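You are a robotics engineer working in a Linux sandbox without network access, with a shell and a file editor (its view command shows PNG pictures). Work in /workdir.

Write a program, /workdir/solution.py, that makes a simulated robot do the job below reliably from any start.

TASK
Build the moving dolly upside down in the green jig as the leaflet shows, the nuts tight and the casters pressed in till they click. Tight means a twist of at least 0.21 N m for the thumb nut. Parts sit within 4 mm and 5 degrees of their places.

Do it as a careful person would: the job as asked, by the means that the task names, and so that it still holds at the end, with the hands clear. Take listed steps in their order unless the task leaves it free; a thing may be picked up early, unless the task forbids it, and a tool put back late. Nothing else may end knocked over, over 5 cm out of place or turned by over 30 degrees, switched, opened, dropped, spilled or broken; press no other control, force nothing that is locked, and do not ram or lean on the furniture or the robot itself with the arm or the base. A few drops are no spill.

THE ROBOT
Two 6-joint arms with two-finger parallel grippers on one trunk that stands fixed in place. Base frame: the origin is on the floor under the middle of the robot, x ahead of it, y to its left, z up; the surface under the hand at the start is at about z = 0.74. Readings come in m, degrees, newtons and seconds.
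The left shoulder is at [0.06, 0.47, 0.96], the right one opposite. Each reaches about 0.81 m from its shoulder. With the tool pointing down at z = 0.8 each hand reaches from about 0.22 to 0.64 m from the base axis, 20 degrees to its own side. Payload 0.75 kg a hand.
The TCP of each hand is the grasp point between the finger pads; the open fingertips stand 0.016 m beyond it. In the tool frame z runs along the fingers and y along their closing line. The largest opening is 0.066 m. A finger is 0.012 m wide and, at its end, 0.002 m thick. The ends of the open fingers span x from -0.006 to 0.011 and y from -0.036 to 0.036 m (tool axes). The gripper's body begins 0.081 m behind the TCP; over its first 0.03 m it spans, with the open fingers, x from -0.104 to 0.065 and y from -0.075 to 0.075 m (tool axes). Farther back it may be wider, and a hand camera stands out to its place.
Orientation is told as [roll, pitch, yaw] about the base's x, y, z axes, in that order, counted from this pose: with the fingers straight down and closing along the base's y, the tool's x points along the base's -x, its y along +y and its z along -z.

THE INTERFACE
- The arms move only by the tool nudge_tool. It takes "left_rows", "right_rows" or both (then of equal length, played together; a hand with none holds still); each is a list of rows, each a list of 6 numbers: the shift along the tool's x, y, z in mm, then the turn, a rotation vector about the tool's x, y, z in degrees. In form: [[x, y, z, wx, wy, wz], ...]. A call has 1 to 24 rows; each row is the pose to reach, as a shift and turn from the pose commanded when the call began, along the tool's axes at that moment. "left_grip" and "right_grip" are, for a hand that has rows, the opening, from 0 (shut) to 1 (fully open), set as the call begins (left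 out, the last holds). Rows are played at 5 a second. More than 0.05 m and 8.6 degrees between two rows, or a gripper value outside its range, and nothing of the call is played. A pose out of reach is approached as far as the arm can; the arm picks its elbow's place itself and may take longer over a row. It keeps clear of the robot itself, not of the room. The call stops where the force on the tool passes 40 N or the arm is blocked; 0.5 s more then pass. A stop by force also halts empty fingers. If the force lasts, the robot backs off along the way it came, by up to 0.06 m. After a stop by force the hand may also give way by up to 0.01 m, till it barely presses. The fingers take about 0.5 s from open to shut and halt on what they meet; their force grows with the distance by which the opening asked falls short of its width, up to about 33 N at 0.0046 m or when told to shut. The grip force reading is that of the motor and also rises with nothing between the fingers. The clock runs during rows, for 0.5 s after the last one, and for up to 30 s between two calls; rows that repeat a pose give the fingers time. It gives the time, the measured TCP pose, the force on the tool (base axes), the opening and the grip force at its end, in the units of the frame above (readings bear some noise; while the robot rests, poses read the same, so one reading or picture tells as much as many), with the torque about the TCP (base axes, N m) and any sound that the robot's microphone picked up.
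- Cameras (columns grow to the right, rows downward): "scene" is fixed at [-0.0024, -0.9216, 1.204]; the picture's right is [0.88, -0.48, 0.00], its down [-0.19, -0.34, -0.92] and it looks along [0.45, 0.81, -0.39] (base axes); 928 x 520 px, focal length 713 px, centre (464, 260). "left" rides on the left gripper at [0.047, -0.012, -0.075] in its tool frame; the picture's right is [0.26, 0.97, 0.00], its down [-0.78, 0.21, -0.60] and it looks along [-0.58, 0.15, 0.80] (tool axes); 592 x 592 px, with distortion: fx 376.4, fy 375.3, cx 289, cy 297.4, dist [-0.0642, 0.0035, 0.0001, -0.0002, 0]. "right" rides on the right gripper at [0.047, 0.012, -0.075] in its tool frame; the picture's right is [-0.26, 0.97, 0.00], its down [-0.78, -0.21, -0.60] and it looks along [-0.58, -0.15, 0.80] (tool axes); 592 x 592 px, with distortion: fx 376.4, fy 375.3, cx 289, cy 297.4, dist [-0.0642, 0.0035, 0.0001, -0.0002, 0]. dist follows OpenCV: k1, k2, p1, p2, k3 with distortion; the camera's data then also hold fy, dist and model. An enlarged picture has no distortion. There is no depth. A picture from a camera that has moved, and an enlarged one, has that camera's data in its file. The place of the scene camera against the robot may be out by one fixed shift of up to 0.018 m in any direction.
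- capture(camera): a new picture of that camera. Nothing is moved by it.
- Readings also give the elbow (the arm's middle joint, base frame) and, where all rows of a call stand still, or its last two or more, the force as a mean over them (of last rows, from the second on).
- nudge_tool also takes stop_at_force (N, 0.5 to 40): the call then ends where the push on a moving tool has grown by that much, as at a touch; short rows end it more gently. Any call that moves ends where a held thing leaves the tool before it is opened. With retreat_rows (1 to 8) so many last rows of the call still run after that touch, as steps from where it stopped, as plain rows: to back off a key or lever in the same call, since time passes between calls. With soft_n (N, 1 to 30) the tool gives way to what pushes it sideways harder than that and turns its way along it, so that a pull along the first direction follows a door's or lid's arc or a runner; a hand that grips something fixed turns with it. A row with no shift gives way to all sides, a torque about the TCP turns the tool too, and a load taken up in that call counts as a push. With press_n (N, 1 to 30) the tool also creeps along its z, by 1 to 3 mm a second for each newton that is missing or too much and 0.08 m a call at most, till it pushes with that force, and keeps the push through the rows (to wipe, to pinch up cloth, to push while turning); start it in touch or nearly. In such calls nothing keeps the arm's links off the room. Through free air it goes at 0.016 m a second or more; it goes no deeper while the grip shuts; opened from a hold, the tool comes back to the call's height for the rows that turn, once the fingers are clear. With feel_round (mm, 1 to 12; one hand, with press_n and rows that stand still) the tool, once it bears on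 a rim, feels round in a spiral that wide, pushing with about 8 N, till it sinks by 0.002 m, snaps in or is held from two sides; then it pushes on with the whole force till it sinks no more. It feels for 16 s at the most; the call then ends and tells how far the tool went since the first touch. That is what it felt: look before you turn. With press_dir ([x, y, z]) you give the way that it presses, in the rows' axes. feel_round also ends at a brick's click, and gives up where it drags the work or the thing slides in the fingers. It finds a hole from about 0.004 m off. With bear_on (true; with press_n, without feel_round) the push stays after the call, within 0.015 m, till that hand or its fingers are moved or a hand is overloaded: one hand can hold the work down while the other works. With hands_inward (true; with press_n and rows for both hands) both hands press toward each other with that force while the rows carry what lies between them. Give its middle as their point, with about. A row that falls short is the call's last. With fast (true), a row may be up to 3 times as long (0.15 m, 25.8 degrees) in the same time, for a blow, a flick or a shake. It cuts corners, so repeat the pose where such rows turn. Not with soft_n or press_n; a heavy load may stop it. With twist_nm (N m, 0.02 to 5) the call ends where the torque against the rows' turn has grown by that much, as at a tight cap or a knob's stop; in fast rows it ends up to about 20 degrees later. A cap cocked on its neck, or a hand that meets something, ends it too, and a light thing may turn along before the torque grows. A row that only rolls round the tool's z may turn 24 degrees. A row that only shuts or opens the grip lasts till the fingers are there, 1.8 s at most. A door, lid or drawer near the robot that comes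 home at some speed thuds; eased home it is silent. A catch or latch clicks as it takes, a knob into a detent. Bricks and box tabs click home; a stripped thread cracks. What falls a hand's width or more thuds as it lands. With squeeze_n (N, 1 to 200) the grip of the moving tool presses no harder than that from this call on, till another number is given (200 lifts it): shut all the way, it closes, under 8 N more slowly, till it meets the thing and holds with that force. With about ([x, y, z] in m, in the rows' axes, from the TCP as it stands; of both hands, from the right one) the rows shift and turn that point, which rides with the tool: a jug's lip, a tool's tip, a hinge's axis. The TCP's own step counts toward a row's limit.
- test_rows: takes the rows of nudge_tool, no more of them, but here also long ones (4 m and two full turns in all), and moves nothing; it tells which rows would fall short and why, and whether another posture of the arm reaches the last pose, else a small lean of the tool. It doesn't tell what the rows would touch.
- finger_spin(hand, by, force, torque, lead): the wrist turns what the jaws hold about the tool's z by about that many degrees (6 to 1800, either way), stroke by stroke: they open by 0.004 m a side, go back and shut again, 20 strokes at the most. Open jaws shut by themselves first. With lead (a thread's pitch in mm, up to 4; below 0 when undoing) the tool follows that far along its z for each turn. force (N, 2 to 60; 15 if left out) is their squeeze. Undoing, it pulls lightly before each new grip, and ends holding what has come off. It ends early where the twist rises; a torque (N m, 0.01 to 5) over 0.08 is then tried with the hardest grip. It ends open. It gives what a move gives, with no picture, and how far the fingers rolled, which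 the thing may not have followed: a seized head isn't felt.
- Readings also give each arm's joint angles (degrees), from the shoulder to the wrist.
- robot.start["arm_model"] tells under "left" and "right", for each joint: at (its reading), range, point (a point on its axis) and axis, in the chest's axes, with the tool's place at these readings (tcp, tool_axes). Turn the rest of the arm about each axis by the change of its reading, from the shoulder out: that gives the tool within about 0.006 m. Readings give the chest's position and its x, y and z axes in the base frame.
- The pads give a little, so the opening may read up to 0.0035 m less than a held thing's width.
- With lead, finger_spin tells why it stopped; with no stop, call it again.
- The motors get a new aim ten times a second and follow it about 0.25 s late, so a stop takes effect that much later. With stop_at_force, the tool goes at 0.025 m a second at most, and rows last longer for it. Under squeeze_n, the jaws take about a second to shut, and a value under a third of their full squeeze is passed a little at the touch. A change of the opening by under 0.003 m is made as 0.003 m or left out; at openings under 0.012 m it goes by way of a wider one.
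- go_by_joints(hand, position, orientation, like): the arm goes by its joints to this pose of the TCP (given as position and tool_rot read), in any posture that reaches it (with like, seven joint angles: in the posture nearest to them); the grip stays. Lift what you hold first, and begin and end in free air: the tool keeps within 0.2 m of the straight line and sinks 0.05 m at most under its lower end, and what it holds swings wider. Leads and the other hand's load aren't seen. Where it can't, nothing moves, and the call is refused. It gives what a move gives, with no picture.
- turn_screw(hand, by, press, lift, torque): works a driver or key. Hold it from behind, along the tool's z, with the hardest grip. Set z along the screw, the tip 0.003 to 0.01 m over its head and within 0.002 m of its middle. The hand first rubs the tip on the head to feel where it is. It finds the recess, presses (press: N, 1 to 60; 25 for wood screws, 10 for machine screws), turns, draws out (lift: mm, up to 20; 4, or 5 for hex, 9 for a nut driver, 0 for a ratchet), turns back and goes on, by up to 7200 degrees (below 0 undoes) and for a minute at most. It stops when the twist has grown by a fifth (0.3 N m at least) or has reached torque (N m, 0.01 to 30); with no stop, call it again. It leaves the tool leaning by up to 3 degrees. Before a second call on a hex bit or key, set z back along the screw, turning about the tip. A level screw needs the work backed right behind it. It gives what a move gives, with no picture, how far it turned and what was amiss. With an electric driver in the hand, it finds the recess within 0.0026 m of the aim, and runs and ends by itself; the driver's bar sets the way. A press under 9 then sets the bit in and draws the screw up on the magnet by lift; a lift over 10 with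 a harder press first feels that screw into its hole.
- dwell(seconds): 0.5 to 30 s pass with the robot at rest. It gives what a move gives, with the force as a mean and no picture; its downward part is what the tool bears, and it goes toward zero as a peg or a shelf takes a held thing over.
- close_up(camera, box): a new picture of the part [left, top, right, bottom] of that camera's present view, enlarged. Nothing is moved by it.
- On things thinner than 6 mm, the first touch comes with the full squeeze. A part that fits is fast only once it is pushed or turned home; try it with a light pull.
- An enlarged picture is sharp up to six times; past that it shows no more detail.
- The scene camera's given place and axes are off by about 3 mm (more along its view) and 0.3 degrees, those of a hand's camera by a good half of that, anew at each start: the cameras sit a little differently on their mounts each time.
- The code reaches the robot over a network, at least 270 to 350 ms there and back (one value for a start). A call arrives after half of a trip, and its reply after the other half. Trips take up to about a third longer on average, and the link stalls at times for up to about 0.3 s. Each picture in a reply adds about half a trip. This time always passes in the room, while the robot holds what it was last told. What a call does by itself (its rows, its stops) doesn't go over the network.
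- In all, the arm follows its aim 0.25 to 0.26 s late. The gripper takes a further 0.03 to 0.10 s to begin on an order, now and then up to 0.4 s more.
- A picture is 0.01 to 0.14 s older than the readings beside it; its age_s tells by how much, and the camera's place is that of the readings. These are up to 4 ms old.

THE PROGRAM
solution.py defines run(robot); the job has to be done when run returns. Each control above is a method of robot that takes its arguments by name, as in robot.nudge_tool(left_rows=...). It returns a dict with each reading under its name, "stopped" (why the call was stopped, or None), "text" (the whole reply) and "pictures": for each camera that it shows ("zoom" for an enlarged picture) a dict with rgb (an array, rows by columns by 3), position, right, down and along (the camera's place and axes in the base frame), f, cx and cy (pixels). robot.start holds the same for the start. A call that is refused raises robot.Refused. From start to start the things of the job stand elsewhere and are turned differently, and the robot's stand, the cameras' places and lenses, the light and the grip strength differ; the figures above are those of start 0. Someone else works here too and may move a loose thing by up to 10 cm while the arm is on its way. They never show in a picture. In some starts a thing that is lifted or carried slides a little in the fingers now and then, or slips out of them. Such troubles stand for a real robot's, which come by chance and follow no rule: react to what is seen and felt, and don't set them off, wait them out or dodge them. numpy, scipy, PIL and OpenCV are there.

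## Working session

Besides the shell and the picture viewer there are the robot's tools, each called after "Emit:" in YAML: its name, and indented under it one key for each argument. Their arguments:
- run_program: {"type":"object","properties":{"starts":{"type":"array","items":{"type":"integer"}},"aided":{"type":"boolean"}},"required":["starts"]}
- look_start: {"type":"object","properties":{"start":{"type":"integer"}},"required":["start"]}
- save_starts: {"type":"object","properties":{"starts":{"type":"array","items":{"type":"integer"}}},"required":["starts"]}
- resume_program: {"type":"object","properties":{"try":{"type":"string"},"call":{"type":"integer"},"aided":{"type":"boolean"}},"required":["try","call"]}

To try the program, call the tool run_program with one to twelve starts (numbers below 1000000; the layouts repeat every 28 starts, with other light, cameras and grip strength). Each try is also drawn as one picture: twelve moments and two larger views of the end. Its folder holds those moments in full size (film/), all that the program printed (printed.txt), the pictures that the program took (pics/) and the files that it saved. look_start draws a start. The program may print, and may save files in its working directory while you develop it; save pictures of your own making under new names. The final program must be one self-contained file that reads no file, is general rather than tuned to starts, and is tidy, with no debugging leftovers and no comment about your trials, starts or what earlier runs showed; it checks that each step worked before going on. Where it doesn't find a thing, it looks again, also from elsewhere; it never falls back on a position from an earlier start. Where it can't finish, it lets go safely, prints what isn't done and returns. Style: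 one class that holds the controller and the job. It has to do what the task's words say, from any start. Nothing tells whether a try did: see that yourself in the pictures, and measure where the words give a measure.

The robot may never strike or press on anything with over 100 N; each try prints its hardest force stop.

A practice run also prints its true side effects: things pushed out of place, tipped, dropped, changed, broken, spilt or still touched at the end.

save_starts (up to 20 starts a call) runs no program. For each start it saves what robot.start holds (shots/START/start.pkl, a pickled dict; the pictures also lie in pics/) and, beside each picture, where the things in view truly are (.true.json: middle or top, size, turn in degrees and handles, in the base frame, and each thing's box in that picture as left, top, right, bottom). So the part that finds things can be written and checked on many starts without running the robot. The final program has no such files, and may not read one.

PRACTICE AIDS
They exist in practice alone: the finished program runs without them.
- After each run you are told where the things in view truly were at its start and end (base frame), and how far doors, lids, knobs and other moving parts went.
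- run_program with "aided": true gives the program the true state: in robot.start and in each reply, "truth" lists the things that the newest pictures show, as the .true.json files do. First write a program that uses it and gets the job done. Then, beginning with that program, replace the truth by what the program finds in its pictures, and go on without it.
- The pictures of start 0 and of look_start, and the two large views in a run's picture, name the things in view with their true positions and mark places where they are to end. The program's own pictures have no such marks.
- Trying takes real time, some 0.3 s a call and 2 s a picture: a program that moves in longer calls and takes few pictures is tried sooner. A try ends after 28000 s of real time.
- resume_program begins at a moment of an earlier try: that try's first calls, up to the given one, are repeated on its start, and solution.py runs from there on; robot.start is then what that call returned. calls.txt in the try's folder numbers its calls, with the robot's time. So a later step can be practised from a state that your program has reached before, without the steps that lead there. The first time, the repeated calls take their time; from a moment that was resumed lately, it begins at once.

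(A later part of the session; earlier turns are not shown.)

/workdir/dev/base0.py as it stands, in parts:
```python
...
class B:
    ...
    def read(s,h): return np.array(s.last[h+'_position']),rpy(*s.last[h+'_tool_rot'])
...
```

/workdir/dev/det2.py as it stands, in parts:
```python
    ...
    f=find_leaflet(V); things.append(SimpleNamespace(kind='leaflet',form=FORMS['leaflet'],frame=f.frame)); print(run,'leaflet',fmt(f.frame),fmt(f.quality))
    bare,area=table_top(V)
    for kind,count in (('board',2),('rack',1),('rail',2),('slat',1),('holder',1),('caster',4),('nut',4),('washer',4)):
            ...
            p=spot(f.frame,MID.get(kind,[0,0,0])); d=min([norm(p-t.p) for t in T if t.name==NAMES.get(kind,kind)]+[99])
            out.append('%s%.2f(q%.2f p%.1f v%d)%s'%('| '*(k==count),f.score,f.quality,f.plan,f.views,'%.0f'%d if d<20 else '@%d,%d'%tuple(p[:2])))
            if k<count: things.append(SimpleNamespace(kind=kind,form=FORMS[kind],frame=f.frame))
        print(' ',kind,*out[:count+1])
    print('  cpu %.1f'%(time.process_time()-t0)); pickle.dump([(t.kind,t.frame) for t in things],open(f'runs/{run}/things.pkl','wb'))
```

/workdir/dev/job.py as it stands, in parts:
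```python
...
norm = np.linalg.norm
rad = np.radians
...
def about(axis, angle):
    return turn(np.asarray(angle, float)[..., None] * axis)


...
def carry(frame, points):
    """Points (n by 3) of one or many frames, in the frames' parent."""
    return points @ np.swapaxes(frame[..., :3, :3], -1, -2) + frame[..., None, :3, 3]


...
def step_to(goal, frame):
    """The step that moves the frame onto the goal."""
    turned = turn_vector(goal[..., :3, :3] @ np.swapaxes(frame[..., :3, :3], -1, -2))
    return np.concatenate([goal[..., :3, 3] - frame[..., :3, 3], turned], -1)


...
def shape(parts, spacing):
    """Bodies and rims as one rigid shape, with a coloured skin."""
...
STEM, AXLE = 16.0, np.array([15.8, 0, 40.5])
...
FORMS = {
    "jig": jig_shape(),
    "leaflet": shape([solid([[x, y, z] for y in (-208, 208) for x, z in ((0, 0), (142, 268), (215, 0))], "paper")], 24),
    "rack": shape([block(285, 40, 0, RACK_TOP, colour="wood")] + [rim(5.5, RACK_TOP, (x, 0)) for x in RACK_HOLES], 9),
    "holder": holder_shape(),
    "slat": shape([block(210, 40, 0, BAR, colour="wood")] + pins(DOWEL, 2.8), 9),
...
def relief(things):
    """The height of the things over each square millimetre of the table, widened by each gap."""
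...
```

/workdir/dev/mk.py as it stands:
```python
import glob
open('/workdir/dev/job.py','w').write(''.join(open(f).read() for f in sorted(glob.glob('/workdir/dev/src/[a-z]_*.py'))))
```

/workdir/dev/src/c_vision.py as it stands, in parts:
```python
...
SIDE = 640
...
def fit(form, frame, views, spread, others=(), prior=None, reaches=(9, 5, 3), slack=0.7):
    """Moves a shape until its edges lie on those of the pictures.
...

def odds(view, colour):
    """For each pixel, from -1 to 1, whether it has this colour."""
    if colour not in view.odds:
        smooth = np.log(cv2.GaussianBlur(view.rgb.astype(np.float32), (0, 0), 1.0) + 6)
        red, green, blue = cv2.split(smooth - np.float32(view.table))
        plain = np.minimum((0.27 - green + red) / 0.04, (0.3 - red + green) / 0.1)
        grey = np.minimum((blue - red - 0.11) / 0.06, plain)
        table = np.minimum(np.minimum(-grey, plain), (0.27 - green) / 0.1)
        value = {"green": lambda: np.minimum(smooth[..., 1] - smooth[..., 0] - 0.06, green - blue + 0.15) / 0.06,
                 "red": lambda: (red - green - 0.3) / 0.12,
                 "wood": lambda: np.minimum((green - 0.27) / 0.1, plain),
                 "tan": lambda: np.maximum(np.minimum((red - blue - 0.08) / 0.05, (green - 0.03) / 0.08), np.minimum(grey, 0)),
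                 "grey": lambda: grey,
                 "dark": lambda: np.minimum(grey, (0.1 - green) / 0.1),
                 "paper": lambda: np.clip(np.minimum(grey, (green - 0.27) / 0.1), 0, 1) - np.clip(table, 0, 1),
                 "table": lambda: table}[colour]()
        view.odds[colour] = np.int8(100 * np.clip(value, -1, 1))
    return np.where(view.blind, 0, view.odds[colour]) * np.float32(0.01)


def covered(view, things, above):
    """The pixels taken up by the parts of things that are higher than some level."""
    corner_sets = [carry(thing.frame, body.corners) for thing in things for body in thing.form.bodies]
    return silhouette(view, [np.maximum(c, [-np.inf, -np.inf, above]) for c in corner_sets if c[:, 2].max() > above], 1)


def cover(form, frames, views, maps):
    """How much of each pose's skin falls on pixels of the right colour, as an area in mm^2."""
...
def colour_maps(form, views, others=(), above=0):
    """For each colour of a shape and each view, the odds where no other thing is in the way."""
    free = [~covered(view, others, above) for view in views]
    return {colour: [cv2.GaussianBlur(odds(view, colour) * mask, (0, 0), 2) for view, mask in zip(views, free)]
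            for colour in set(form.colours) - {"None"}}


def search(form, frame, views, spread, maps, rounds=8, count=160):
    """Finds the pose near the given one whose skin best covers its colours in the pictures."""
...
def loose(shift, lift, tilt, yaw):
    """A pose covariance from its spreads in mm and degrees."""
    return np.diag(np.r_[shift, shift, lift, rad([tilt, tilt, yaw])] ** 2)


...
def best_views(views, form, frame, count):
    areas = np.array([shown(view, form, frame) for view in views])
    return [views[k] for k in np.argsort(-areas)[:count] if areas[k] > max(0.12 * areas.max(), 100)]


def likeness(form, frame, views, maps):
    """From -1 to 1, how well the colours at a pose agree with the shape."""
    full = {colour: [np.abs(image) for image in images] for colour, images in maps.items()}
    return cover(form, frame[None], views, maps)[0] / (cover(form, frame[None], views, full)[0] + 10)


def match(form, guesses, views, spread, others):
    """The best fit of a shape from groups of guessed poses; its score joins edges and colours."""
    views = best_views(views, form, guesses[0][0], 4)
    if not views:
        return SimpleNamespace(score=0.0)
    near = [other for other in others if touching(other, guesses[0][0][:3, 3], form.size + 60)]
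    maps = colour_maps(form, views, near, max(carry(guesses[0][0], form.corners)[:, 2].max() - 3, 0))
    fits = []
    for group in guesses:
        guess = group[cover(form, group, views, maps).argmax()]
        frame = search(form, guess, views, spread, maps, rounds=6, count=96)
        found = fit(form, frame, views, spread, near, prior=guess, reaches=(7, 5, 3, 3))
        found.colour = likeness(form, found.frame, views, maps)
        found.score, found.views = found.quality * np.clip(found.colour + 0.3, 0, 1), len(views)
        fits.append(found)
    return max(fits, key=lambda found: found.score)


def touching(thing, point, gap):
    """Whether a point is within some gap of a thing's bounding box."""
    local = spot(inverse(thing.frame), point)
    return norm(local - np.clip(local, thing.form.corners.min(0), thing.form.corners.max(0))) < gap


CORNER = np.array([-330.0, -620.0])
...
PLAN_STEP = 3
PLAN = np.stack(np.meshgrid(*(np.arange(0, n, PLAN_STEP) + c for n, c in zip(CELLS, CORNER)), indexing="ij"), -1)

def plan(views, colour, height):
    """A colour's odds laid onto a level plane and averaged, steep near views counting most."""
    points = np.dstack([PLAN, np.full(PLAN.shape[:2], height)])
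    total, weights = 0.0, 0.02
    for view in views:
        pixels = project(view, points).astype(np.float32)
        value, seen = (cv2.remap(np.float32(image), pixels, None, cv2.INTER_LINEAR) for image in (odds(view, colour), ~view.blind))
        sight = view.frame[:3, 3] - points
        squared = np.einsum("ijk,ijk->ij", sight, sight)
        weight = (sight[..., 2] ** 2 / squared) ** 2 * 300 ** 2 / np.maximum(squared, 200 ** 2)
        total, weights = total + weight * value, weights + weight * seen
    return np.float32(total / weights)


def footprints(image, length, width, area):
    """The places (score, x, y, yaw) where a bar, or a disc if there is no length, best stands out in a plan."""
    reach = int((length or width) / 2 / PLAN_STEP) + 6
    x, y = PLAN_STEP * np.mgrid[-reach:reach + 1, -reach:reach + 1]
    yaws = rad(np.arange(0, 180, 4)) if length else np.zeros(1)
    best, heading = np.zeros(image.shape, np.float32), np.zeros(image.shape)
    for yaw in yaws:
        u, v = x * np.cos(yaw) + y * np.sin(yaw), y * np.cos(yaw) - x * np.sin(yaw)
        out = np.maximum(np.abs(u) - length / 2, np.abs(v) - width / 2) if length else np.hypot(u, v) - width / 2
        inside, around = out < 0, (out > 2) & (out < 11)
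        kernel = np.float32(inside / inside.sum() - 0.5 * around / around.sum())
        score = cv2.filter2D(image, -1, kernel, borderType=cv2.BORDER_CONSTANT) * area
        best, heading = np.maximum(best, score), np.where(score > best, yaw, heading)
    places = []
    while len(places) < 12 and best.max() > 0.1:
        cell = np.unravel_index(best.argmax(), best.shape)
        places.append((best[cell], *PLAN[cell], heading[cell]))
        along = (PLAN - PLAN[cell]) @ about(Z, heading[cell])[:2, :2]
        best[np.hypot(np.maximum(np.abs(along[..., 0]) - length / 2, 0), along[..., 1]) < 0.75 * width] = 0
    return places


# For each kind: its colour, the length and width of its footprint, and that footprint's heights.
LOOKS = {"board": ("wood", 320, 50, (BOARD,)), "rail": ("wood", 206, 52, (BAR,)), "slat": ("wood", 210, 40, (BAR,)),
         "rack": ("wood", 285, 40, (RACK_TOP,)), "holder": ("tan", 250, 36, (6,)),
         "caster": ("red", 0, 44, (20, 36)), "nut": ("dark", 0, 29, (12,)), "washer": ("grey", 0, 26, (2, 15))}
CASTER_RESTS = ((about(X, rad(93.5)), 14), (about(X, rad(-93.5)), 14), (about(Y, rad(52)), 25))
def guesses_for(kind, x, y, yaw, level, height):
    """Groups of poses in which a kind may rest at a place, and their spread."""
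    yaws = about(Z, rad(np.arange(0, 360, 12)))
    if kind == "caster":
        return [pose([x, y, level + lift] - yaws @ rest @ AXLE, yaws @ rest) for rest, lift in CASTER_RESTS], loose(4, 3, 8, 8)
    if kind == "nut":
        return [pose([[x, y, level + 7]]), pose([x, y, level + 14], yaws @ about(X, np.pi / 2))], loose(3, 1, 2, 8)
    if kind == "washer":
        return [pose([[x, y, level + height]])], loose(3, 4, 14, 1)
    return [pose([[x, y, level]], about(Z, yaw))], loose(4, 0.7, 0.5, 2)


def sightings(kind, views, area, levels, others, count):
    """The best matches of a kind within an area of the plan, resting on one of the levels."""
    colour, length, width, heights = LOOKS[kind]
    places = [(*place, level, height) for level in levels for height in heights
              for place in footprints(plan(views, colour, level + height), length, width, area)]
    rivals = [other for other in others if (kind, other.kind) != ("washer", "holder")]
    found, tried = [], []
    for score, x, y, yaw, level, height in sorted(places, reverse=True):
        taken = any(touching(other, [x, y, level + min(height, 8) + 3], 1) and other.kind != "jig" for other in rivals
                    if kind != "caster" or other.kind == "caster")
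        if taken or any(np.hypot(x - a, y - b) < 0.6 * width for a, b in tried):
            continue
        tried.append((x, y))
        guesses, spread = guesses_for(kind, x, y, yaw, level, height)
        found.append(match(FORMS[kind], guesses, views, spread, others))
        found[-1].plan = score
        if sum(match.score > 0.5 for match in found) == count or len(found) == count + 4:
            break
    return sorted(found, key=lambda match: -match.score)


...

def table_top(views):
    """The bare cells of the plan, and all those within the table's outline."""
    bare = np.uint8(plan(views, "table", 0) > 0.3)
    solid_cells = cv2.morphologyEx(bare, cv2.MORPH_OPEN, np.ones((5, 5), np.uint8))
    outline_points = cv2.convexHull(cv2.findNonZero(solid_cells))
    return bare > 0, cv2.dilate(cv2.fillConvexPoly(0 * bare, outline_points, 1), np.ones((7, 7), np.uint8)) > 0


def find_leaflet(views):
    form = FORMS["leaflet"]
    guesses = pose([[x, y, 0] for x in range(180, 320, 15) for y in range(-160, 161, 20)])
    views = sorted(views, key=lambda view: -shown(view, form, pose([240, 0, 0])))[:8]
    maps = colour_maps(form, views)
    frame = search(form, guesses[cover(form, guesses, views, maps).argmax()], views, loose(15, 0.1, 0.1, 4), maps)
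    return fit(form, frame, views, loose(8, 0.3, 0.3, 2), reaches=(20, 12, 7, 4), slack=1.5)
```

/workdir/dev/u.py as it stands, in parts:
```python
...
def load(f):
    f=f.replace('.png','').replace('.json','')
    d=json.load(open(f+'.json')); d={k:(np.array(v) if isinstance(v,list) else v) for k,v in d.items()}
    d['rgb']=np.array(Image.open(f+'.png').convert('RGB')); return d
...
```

View /workdir/m.png

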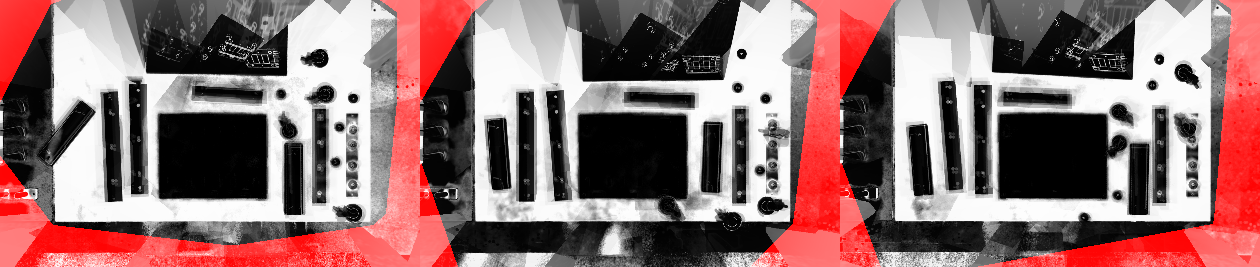

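```bash
cd /workdir; python3 - <<'E'
p='dev/src/c_vision.py'; s=open(p).read()
a=s.index('def odds('); b=s.index('def covered(')
s=s[:a]+'''def odds(view, colour):
    """For each pixel, from -1 to 1, whether it has this colour."""
    if not view.odds:
        red, green, blue = (np.log(cv2.GaussianBlur(np.float32(channel), (0, 0), 1.0) + 6) - float(level)
                            for channel, level in zip(cv2.split(view.rgb), view.table))
        plain = np.minimum((0.27 - green + red) / 0.04, (0.3 - red + green) / 0.1)
        grey = np.minimum((blue - red - 0.11) / 0.06, plain)
        bright = (green - 0.27) / 0.1
        table = np.minimum(np.minimum(-grey, plain), -bright)
        values = {"green": np.minimum(green - red + float(view.table[1] - view.table[0]) - 0.06, green - blue + 0.15) / 0.06,
                  "red": (red - green - 0.3) / 0.12,
                  "wood": np.minimum(bright, plain),
                  "tan": np.maximum(np.minimum((red - blue - 0.08) / 0.05, (green - 0.03) / 0.08), np.minimum(grey, 0)),
                  "grey": grey,
                  "dark": np.minimum(grey, (0.1 - green) / 0.1),
                  "paper": np.clip(np.minimum(grey, bright), 0, 1) - np.clip(table, 0, 1),
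                  "table": table}
        view.odds.update({name: np.int8(100 * np.clip(value, -1, 1)) for name, value in values.items()})
    return view.odds[colour] * ~view.blind * np.float32(0.01)


'''+s[b:]
a=s.index('def plan('); b=s.index('# For each kind')
s=s[:a]+'''def plan(views, colour, height):
    """A colour's odds laid onto a level plane and averaged, steep near views counting most."""
    total, weights = -0.005, 0.005
    for view in views:
        lens = np.array([[view.focal, 0, SIDE / 2], [0, view.focal, SIDE / 2], [0, 0, 1]]) @ view.frame[:3, :3].T
        mapping = lens @ np.c_[PLAN_STEP * Y, PLAN_STEP * X, np.r_[CORNER, height] - view.frame[:3, 3]]
        value, seen = (cv2.warpPerspective(np.float32(image), mapping, PLAN.shape[1::-1], flags=cv2.INTER_LINEAR | cv2.WARP_INVERSE_MAP)
                       for image in (odds(view, colour), ~view.blind))
        x, y, z = np.float32(PLAN[:, :1, 0] - view.frame[0, 3]), np.float32(PLAN[:1, :, 1] - view.frame[1, 3]), float(height - view.frame[2, 3])
        squared, ahead = x * x + y * y + z * z, x * view.frame[0, 2] + y * view.frame[1, 2] + z * view.frame[2, 2] > 0
        weight = ahead * (z * z / squared) ** 2 * 300 ** 2 / np.maximum(squared, 200 ** 2)
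        total, weights = total + weight * value, weights + weight * seen
    return total / weights


def footprints(image, length, width, area):
    """The places (score, x, y, yaw) where a bar, or a disc if there is no length, best stands out in a plan."""
    reach = int((length or width) / 2 / PLAN_STEP) + 6
    x, y = PLAN_STEP * np.mgrid[-reach:reach + 1, -reach:reach + 1]
    best, heading = np.zeros(image.shape, np.float32), np.zeros(image.shape)
    for yaw in rad(np.arange(0, 180, 5)) if length else [0]:
        u, v = x * np.cos(yaw) + y * np.sin(yaw), y * np.cos(yaw) - x * np.sin(yaw)
        out = np.maximum(np.abs(u) - length / 2, np.abs(v) - width / 2) if length else np.hypot(u, v) - width / 2
        inside, around = out < 0, (out > 2) & (out < 11)
        kernel = np.float32(inside / inside.sum() - 0.5 * around / around.sum())
        score = cv2.filter2D((image + 1) / 2, -1, kernel, borderType=cv2.BORDER_CONSTANT) * area
        best, heading = np.maximum(best, score), np.where(score > best, yaw, heading)
    places = []
    while len(places) < 12 and best.max() > 0.15:
        cell = np.unravel_index(best.argmax(), best.shape)
        places.append((best[cell], *PLAN[cell], heading[cell]))
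        along = (PLAN - PLAN[cell]) @ about(Z, heading[cell])[:2, :2]
        best[np.hypot(np.maximum(np.abs(along[..., 0]) - length / 2, 0), along[..., 1]) < 0.75 * width] = 0
    return places


'''+s[b:]
a=s.index('def match('); b=s.index('def touching')
s=s[:a]+'''def match(form, guesses, views, spread, others, pivot=(0, 0, 0)):
    """The best fit of a shape from groups of guessed poses; its score joins edges and colours."""
    first = guesses[0][0]
    views = best_views(views, form, first, 4)
    if not views:
        return SimpleNamespace(score=0.0)
    near = [other for other in others if touching(other, first[:3, 3], form.size + 60)]
    maps = colour_maps(form, views, near, max(carry(first, form.corners)[:, 2].max() - 3, 0))
    ranks = [cover(form, group, views, maps) for group in guesses]
    fits = []
    for attempt in range(3):
        for group, rank in zip(guesses, ranks):
            if np.isfinite(rank.max()):
                guess = group[rank.argmax()].copy()
                rank[norm(step_to(group, guess)[:, 3:], axis=1) < 0.5] = -np.inf
                doubt = pivoted(spread, guess[:3, :3] @ pivot)
                frame = search(form, guess, views, doubt, maps, rounds=6, count=64)
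                found = fit(form, frame, views, doubt, near, prior=guess, reaches=(7, 5, 3, 3))
                found.score = found.quality * np.clip(likeness(form, found.frame, views, maps) + 0.6, 0, 1)
                fits.append(found)
        best = max(fits, key=lambda found: found.score)
        if best.score > 0.56 or best.score < 0.2:
            break
    return best


def pivoted(spread, lever):
    """A pose covariance whose turns are about a point this far from the origin."""
    change = np.eye(6)
    change[:3, 3:] = np.cross(np.eye(3), lever)
    return change @ spread @ change.T


'''+s[b:]
s=s.replace('loose(4, 3, 8, 8)','loose(3, 4, 12, 8)')
s=s.replace('found.append(match(FORMS[kind], guesses, views, spread, others))','found.append(match(FORMS[kind], guesses, views, spread, others, AXLE * (kind == "caster")))')
s=s.replace('"caster": ("red", 0, 44, (20, 36))','"caster": ("red", 0, 46, (20, 36))')
a=s.index('def table_top('); b=s.index('def find_leaflet')
s=s[:a]+'''def table_top(views):
    """The cells of the plan that lie between the table's near, right and left edges."""
    bare, x, y = plan(views, "table", 0), PLAN[:, 0, 0], PLAN[0, :, 1]

    def rise(profile, places, allowed):
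        return places[np.argmax(np.convolve(profile, np.repeat([1, -1], 6), "same") - 99 * ~allowed)]

    lengthwise, across = bare[:, np.abs(y) < 400].mean(1), bare[np.abs(x) < 170].mean(0)
    near = rise(lengthwise, x, (x < -160) & (x > -300))
    right, left = rise(across, y, (y < -450) & (y > -600)), rise(-across, y, (y > 500) & (y < 620))
    return (PLAN[..., 0] > near) & (PLAN[..., 1] > right) & (PLAN[..., 1] < left)


'''+s[b:]
open(p,'w').write(s)
p='dev/det2.py'; s=open(p).read()
s=s.replace("bare,area=table_top(V)","area=table_top(V); print('  table',PLAN[area].min(0),PLAN[area].max(0)); area=cv2.dilate(np.uint8(area),np.ones((7,7),np.uint8))>0; area&=relief(things[1:])[::3,::3,0]<=0")
s=s.replace("'%s%.2f(q%.2f p%.1f v%d)%s'%('| '*(k==count),f.score,f.quality,f.plan,f.views,","'%s%.2f(p%.1f)%s'%('| '*(k==count),f.score,f.plan,")
s=s.replace("print(' ',kind,*out[:count+1])","print(' ',kind,*out[:count+1],end='\\n' if kind in('holder','washer') else ';')")
open(p,'w').write(s)
E
python3 dev/mk.py; (python3 dev/det2.py 011_start{0,1,2,4,5} > /tmp/a.txt 2>&1 &  python3 dev/det2.py 011_start{6,9,10,11,12} 010_start7 > /tmp/b.txt 2>&1; wait); cat /tmp/a.txt /tmp/b.txt
```

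```text
011_start0 leaflet <230.1 60.3 0.2 | -1.3 0.0 -8.0> 0.40
  table [-189. -467.] [468. 574.]
  board 0.76(p0.9)1 0.75(p0.9)1;  rack 0.76(p0.9)@5,-320;  rail 0.70(p1.0)0 0.67(p0.8)1;  slat 0.69(p1.0)1;  holder 0.55(p0.7)@4,-416
  caster 0.70(p0.4)1 0.66(p0.4)@125,-181 0.64(p0.4)1 0.45(p0.5)1 | 0.23(p0.2)@-183,-324;  nut 0.66(p0.9)0 0.65(p0.9)1 0.63(p0.8)1 0.19(p0.5)@-199,97 | 0.17(p0.5)@-209,223;  washer 0.79(p0.8)1 0.79(p0.8)1 0.79(p0.8)1 0.75(p0.8)1
  cpu 16.9
011_start1 leaflet <247.0 -15.2 0.4 | 0.1 0.2 -0.8> 0.77
  table [-192. -470.] [468. 568.]
  board 0.78(p0.9)1 0.75(p0.9)2;  rack 0.68(p0.9)@4,-321;  rail 0.65(p1.0)1 0.63(p0.9)2;  slat 0.64(p0.9)0;  holder 0.52(p0.7)@4,-416
  caster 0.63(p0.4)1 0.62(p0.4)0 0.60(p0.4)1 0.42(p0.4)@291,-294 | 0.26(p0.3)13;  nut 0.66(p0.9)1 0.64(p1.0)1 0.62(p0.8)0 0.59(p1.0)1;  washer 0.77(p0.8)1 0.73(p0.8)1
  cpu 15.6
011_start2 leaflet <241.7 -31.6 0.4 | 0.2 0.1 1.8> 0.75
  table [-189. -467.] [468. 568.]
  board 0.73(p0.9)1 0.70(p0.9)2;  rack 0.73(p0.9)@4,-320;  rail 0.70(p0.9)2 0.63(p1.0)0;  slat 0.72(p0.9)1;  holder 0.53(p0.7)@4,-415
  caster 0.66(p0.4)1 0.63(p0.4)@225,-337 0.62(p0.4)2 0.48(p0.4)5 | 0.25(p0.2)@-192,-327;  nut 0.62(p1.0)0 0.62(p0.9)0 0.60(p0.9)1 0.60(p0.9)0;  washer 0.79(p0.8)0 0.79(p0.8)0 0.78(p0.8)1 0.77(p0.8)1
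  cpu 14.7
011_start4 leaflet <235.3 -3.5 0.5 | -0.4 -0.0 -1.8> 0.71
  table [-189. -467.] [468. 505.]
  board 0.80(p1.0)1 0.72(p0.9)1;  rack 0.72(p0.9)@5,-320;  rail 0.71(p1.0)1 0.58(p1.0)0;  slat 0.66(p0.9)1;  holder 0.54(p0.7)@5,-415
  caster 0.69(p0.4)2 0.59(p0.4)1 0.56(p0.4)@277,-333 0.30(p0.5)16 | 0.25(p0.2)@276,-338;  nut 0.68(p1.0)1 0.65(p0.9)1 0.64(p0.9)1 0.64(p1.0)1;  washer 0.80(p0.8)1 0.80(p0.8)1 0.79(p0.8)1 0.77(p0.8)1
  cpu 16.7
011_start5 leaflet <199.9 101.4 -0.2 | 0.7 -0.2 -0.4> 0.35
  table [-189. -467.] [468. 499.]
  board 0.74(p1.0)1 0.73(p0.9)0;  rack 0.78(p0.9)@5,-320;  rail 0.73(p1.0)0 0.60(p0.9)1;  slat 0.32(p0.5)@242,-87 | 0.29(p0.9)18;  holder 0.58(p0.7)@5,-415
  caster 0.71(p0.4)1 0.64(p0.4)1 0.61(p0.4)1 0.50(p0.4)@330,-261;  nut 0.69(p0.9)1 0.66(p0.9)1 0.65(p1.0)0 0.64(p0.9)1;  washer 0.79(p0.8)1 0.78(p0.8)1 0.77(p0.8)1 0.39(p0.7)1
  cpu 11.1
011_start6 leaflet <238.9 -22.3 0.2 | 0.2 0.4 2.6> 0.71
  table [-189. -470.] [468. 568.]
  board 0.71(p0.9)2 0.71(p1.0)1;  rack 0.73(p0.9)@5,-321;  rail 0.69(p1.0)1 0.65(p1.0)2;  slat 0.68(p0.9)1;  holder 0.45(p0.7)@2,-417 | 0.15(p0.4)@136,-324
  caster 0.69(p0.4)1 0.64(p0.4)@188,-325 0.60(p0.4)2 0.30(p0.5)3 | 0.20(p0.2)@267,-486;  nut 0.66(p0.9)2 0.66(p0.8)0 0.65(p0.9)2 0.64(p0.8)1;  washer 0.77(p0.8)2 0.76(p0.8)1 0.75(p0.8)1 0.41(p0.7)2
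  cpu 13.7
011_start9 leaflet <237.3 -42.6 0.5 | -0.1 0.1 2.4> 0.74
  table [-189. -467.] [468. 568.]
  board 0.72(p1.0)1 0.69(p1.0)1;  rack 0.69(p0.9)@4,-320;  rail 0.71(p1.0)1 0.53(p1.0)1;  slat 0.70(p0.9)1;  holder 0.55(p0.7)@4,-415
  caster 0.67(p0.4)@113,-271 0.59(p0.4)1 0.58(p0.4)1 0.40(p0.4)8 | 0.30(p0.5)15;  nut 0.63(p0.9)1 0.60(p0.9)1 0.59(p0.9)0 0.58(p0.9)1;  washer 0.78(p0.8)1 0.78(p0.8)1 0.77(p0.8)1 0.75(p0.8)0
  cpu 15.5
011_start10 leaflet <243.8 -31.3 0.3 | 0.3 0.6 -2.5> 0.78
  table [-189. -470.] [468. 508.]
  board 0.76(p1.0)1 0.73(p0.9)1;  rack 0.73(p0.9)@4,-321;  rail 0.68(p1.0)1 0.63(p1.0)1;  slat 0.67(p1.0)1;  holder 0.40(p0.6)@10,-416 | 0.06(p0.3)@2,351
  caster 0.70(p0.5)@103,-385 0.66(p0.4)1 0.64(p0.4)1 0.62(p0.4)2;  nut 0.64(p0.9)1 0.63(p0.9)1 0.62(p0.8)1 0.60(p0.9)1;  washer 0.78(p0.8)1 0.76(p0.8)1
  cpu 10.4
011_start11 leaflet <230.6 -61.6 0.1 | -0.1 0.2 0.4> 0.72
  table [-189. -467.] [468. 568.]
  board 0.77(p1.0)1 0.68(p1.0)2;  rack 0.72(p0.9)@4,-321;  rail 0.71(p0.9)1 0.60(p1.0)1;  slat 0.63(p1.0)1;  holder 0.36(p0.6)@10,-416 | 0.16(p0.3)@-150,-417
  caster 0.66(p0.4)1 0.52(p0.4)3 0.47(p0.6)11 0.34(p0.5)@-168,-113 | 0.24(p0.3)@-115,606;  nut 0.68(p0.9)1 0.66(p0.9)1 0.65(p0.9)1 0.59(p0.9)1;  washer 0.76(p0.7)1 0.75(p0.8)1 0.75(p0.8)1 0.32(p0.6)@329,-281 | 0.27(p0.7)@454,-308
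  cpu 18.0
011_start12 leaflet <240.9 37.2 0.0 | -0.1 0.4 -3.1> 0.72
  table [-189. -467.] [468. 571.]
  board 0.79(p0.9)1 0.78(p0.9)2;  rack 0.72(p0.9)@4,-320;  rail 0.71(p1.0)1 0.70(p0.9)2;  slat 0.71(p1.0)1;  holder 0.58(p0.7)@4,-415
  caster 0.65(p0.4)1 0.61(p0.4)1 0.58(p0.4)@-161,-412 0.55(p0.4)3;  nut 0.66(p0.9)1 0.64(p0.9)0 0.64(p1.0)0 0.62(p0.9)1;  washer 0.80(p0.8)1 0.79(p0.8)0 0.79(p0.8)1 0.77(p0.8)1
  cpu 11.0
010_start7 leaflet <207.7 -36.0 0.5 | -0.1 -0.0 3.5> 0.56
  table [-189. -470.] [468. 574.]
  board 0.76(p0.9)1 0.68(p0.9)0;  rack 0.74(p0.9)@4,-321;  rail 0.61(p1.0)0 0.59(p0.9)1;  slat 0.70(p0.9)0;  holder 0.39(p0.5)@4,-416
  caster 0.59(p0.4)1 0.58(p0.4)1 0.58(p0.4)@213,-407 0.50(p0.5)2;  nut 0.59(p0.9)1 0.57(p0.9)1 0.55(p0.9)1 0.55(p0.9)1;  washer 0.74(p0.8)1 0.73(p0.8)1 0.70(p0.8)1 0.35(p0.7)@230,-241 | 0.20(p0.7)@290,-242
  cpu 13.3
```

```bash
cd /workdir
cat runs/007_start3/solution.py | head -70; sed -n 1,12p runs/007_start3/printed.txt | cut -c1-200; python3 - <<'E'
import pickle
C=pickle.load(open('/workdir/runs/011_start1/calls.pkl','rb')); print(C[4][3]['text'][:900] if C[4][1]!='capture' else C[5][3]['text'][:900]); print(C[5][3].keys())
E
```

```text
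import sys; sys.path.insert(0,'/workdir/dev')
from base0 import *
from kin import *
np.set_printoptions(precision=2,suppress=True,linewidth=190,sign=' ',floatmode='fixed')
def run(robot):
    b=B(robot); b.log.append((0,'start',{}, {a:v for a,v in robot.start.items() if a!='pictures'},{},0))
    h='right'; K=Kin(robot.start,h); f=open('out.txt','w'); rec=[]
    b.goto('left',[0.25,0.45,1.05],rpy(0,0,0))
    def q_read():
        qj=np.radians(b.last[h+'_joint angles'])[J6]; p,R,J=K.fk(qj); pr,Rr=b.read(h)
        W=np.diag([1e4]*3+[2000]*3); e=np.r_[pr-p,logr(Rr@R.T)]
        return qj+np.linalg.solve(J.T@W@W@J+np.eye(6)*2000**2,J.T@W@W@e)
    def send(Q):
        p0,R0_=b.cmd[h]; rows=[]
        for q in Q:
            p,R,_=K.fk(q); rows.append([float(x) for x in np.r_[R0_.T@(p-p0)*1000,np.degrees(logr(R0_.T@R))]])
        b.call('nudge_tool',right_rows=rows); b.cmd[h]=(p,R); rec.append((np.array(Q),q_read(),b.last['t']))
    x=robot.start['pictures']['scene']['position']; mode=0 if x[0]<-0.1 else 1 if x[1]<-1.3 else 2 if x[0]<0.1 else 3
    print(mode,file=f)
    d=np.radians([.32,.78,.55,.22,.15,.25])
    for P,o in [([0.37,-0.18,0.86],(0,0,0)),([0.52,-0.18,0.86],(0,0,40)),([0.37,0.02,0.86],(0,0,50)),([0.52,0.02,0.86],(22,-20,45)),([0.42,-0.45,0.86],(0,0,0)),([0.52,-0.08,0.86],(15,0,90))]:
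        P=np.array(P); R=rpy(*o); b.goto(h,P+[0,0,.04],R); b.goto(h,P,R); qd=K.ik(P,R,q_read())[0]; qc=qd.copy(); last=np.sign(qd-K.ik(P+[0,0,.04],R,qd)[0])
        print('target',P,np.degrees(qd),file=f)
        for dz in [0,-.003,-.003,-.003,-.01]:
            P=P+[0,0,dz]; qd0=qd; qd=K.ik(P,R,qd)[0]; line=''
            for it in range(5 if dz==0 else 3):
                q=q_read(); e=qd-q
                if mode in(0,1):
                    if it>0 or dz!=0:
                        ew=np.where(np.abs(e[3:])>np.radians(.4),e[3:],(qd-qd0)[3:] if it==0 else 0); p,_,J=K.fk(q+np.r_[0,0,0,ew]); e=np.r_[np.linalg.solve(J[:3,:3],P-p),ew]
                    s=np.where(np.abs(e)>np.radians(.03),np.sign(e),0); flip=(s!=0)&(s!=last)
                    qc=qc+e*(s!=0)+flip*s*2*d*(1 if mode==0 else .75); last=np.where(s!=0,s,last)
                    send([qc]*2)
                elif mode==2:
                    if it>0: qc=qc+e
                    else: qc=qc+qd-qd0
                    send([qc+d*a for a in (1.5,1.5,-1.4,-1.4,1.25,1.25,-1.1,-1.1,.9,.9,-.7,-.7,0)])
                else:
                    qc=qc+e; send([qc]*2)
                line+=' '+str((b.read(h)[0]-P)*1000)
            p1=b.read(h)[0]; b.call('dwell',seconds=1.5)
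            print(line,'drift',(b.read(h)[0]-p1)*1000,file=f); rec.append((np.array([qc]),q_read(),b.last['t']))
    b.save(); pickle.dump(rec,open('out.pkl','wb')); f.close()
Traceback (most recent call last):
  File "solution.py", line 37, in run
    send([qc+d*a for a in (1.5,1.5,-1.4,-1.4,1.25,1.25,-1.1,-1.1,.9,.9,-.7,-.7,0)])
    ~~~~^^^^^^^^^^^^^^^^^^^^^^^^^^^^^^^^^^^^^^^^^^^^^^^^^^^^^^^^^^^^^^^^^^^^^^^^^^^
  File "solution.py", line 17, in send
    b.call('nudge_tool',right_rows=rows); b.cmd[h]=(p,R); rec.append((np.array(Q),q_read(),b.last['t']))
    ~~~~~~^^^^^^^^^^^^^^^^^^^^^^^^^^^^^^
  File "/workdir/dev/base0.py", line 11, in call
t: 12.9
left_position: [0.2488, 0.5016, 1.0418]
left_tool_rot: [0.0, -5.4, 9.9]
left_ft_force: [4.1, -1.1, 2.9]
left_ft_torque: [-0.06, 0.08, 0.12]
left_width: 0.066
left_gripper_force: 0.2
left_joint angles: [-9.4, -35.9, 0.0, 125.4, -0.1, 85.1, 0.4]
left_elbow: [-0.0661, 0.4492, 1.238]
right_position: [0.4302, -0.1275, 0.9743]
right_tool_rot: [3.4, 0.6, 88.0]
right_ft_force: [2.2, 2.5, 4.4]
right_ft_torque: [-0.17, 0.03, -0.12]
right_width: 0.066
right_gripper_force: 0.1
right_joint angles: [42.0, 33.3, 0.0, 57.6, 1.9, 92.1, -45.9]
right_elbow: [0.2189, -0.3269, 1.1778]
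right joints allow a turn about the tool's z of: [220.0, -120.0]
chest position: [-0.0001, 0.0001, 0.9598]
chest axes: [[1.0, 0.0, 0.0], [0.0, 1.0, 0.0], [0.0, 0.0, 1.0]]
dict_keys(['stopped', 'text', 't', 'left_position', 'left_tool_rot', 'left_ft_force', 'left_ft_torque', 'left_width', 'left_gripper_force', 'left_joint angles', 'left_elbow', 'right_position', 'right_tool_rot', 'right_ft_force', 'right_ft_torque', 'right_width', 'right_gripper_force', 'right_joint angles', 'right_elbow', "right joints allow a turn about the tool's z of", 'chest position', 'chest axes'])
```

```bash
cd /workdir; ls runs | tr '\n' ' '; python3 - <<'E'
import pickle,glob,numpy as np
np.set_printoptions(precision=2,suppress=True,linewidth=190,sign=' ',floatmode='fixed')
for f in sorted(glob.glob('runs/00[678]*/out.pkl'))[-2:]:
    R=pickle.load(open(f,'rb')); print(f,len(R))
    for k,(Q,q,t) in enumerate(R[:23]):
        print(len(Q),np.degrees(Q[-1]-R[max(k-1,0)][0][-1]),np.degrees(q-Q[-1]))
E
```

```text
002_start0 003_start1 004_start5 005_start1 005_start2 005_start3 006_start1 006_start6 007_start1 007_start2 007_start3 007_start6 008_start1 009_start1 009_start2 009_start3 010_start0 010_start7 011_start0 011_start1 011_start10 011_start11 011_start12 011_start2 011_start3 011_start4 011_start5 011_start6 011_start8 011_start9 runs/006_start1/out.pkl 142
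6 0.0 [-13.30  -0.04 -19.93 -36.22  21.48  16.58]
6 11.459155902616482 [-24.16  -9.57 -34.59 -47.67  11.29   5.71]
6 11.459155902616482 [-31.92  -4.95 -59.78 -26.47  18.47  -1.81]
6 11.459155902616482 [-45.57  -8.71 -72.38 -28.68   8.74 -14.53]
6 11.459155902616475 [ -49.08   -0.54 -109.99  -34.81   15.83    7.84]
6 11.459155902616487 [ -51.90    1.17 -131.60  -36.71   17.55    5.75]
6 11.459155902616475 [ -49.03   -4.95 -145.55  -52.38    7.13   10.67]
6 11.459155902616487 [ -59.25  -10.49 -153.39  -25.90    2.32   -1.74]
6 11.459155902616475 [ -70.48  -17.16 -172.74  -32.52   -2.07   -9.64]
6 11.459155902616475 [ -73.97  -13.66 -211.55  -37.90   10.29   12.62]
6 11.4591559026165 [ -82.96   -8.43 -237.85  -48.83   13.01    8.89]
6 11.459155902616475 [ -84.61   -4.62 -258.75  -31.19   11.21    4.07]
6 11.459155902616475 [ -95.31   -4.66 -284.91  -32.94   18.97   -5.71]
6 11.459155902616475 [-105.40   -0.81 -304.20  -39.53    4.01  -18.47]
6 -11.459155902616475 [ -93.38   12.02 -296.36  -28.08   17.70   -6.37]
6 -11.459155902616475 [ -81.22   23.73 -289.72  -25.96   25.68   10.57]
6 -11.459155902616475 [ -71.12   32.64 -273.13  -24.19   26.75   19.69]
6 -11.4591559026165 [ -58.01   44.47 -261.27  -17.93   33.68   23.93]
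6 -11.459155902616475 [ -47.57   57.40 -237.72  -12.56   12.08    8.62]
6 -11.459155902616475 [ -37.00   67.88 -224.85  -20.28   23.37   17.28]
6 -11.459155902616487 [ -26.32   64.53 -184.72  -13.59    8.93   24.50]
6 -11.459155902616475 [ -22.93   71.13 -163.94   -3.66    8.47    0.03]
6 -11.459155902616487 [ -11.34   64.80 -137.20  -30.09    6.03   13.97]
runs/006_start6/out.pkl 0
```

```bash
cd /workdir; ls runs/007_start3 runs/008_start1; python3 - <<'E'
import pickle,glob,numpy as np
np.set_printoptions(precision=2,suppress=True,linewidth=190,sign=' ',floatmode='fixed')
for f in sorted(glob.glob('runs/007*/out.pkl'))[:1]:
    R=pickle.load(open(f,'rb')); print(f,len(R))
    for k,(Q,q,t) in enumerate(R[:30]):
        print(len(Q),np.degrees(Q[-1]-R[max(k-1,0)][0][-1]),np.degrees(q-Q[-1]))
E
```

```text
runs/007_start3:
calls.txt
film
film.png
out.txt
pics
printed.txt
solution.py

runs/008_start1:
calls.txt
film
film.png
log.pkl
out.txt
pics
printed.txt
solution.py
```

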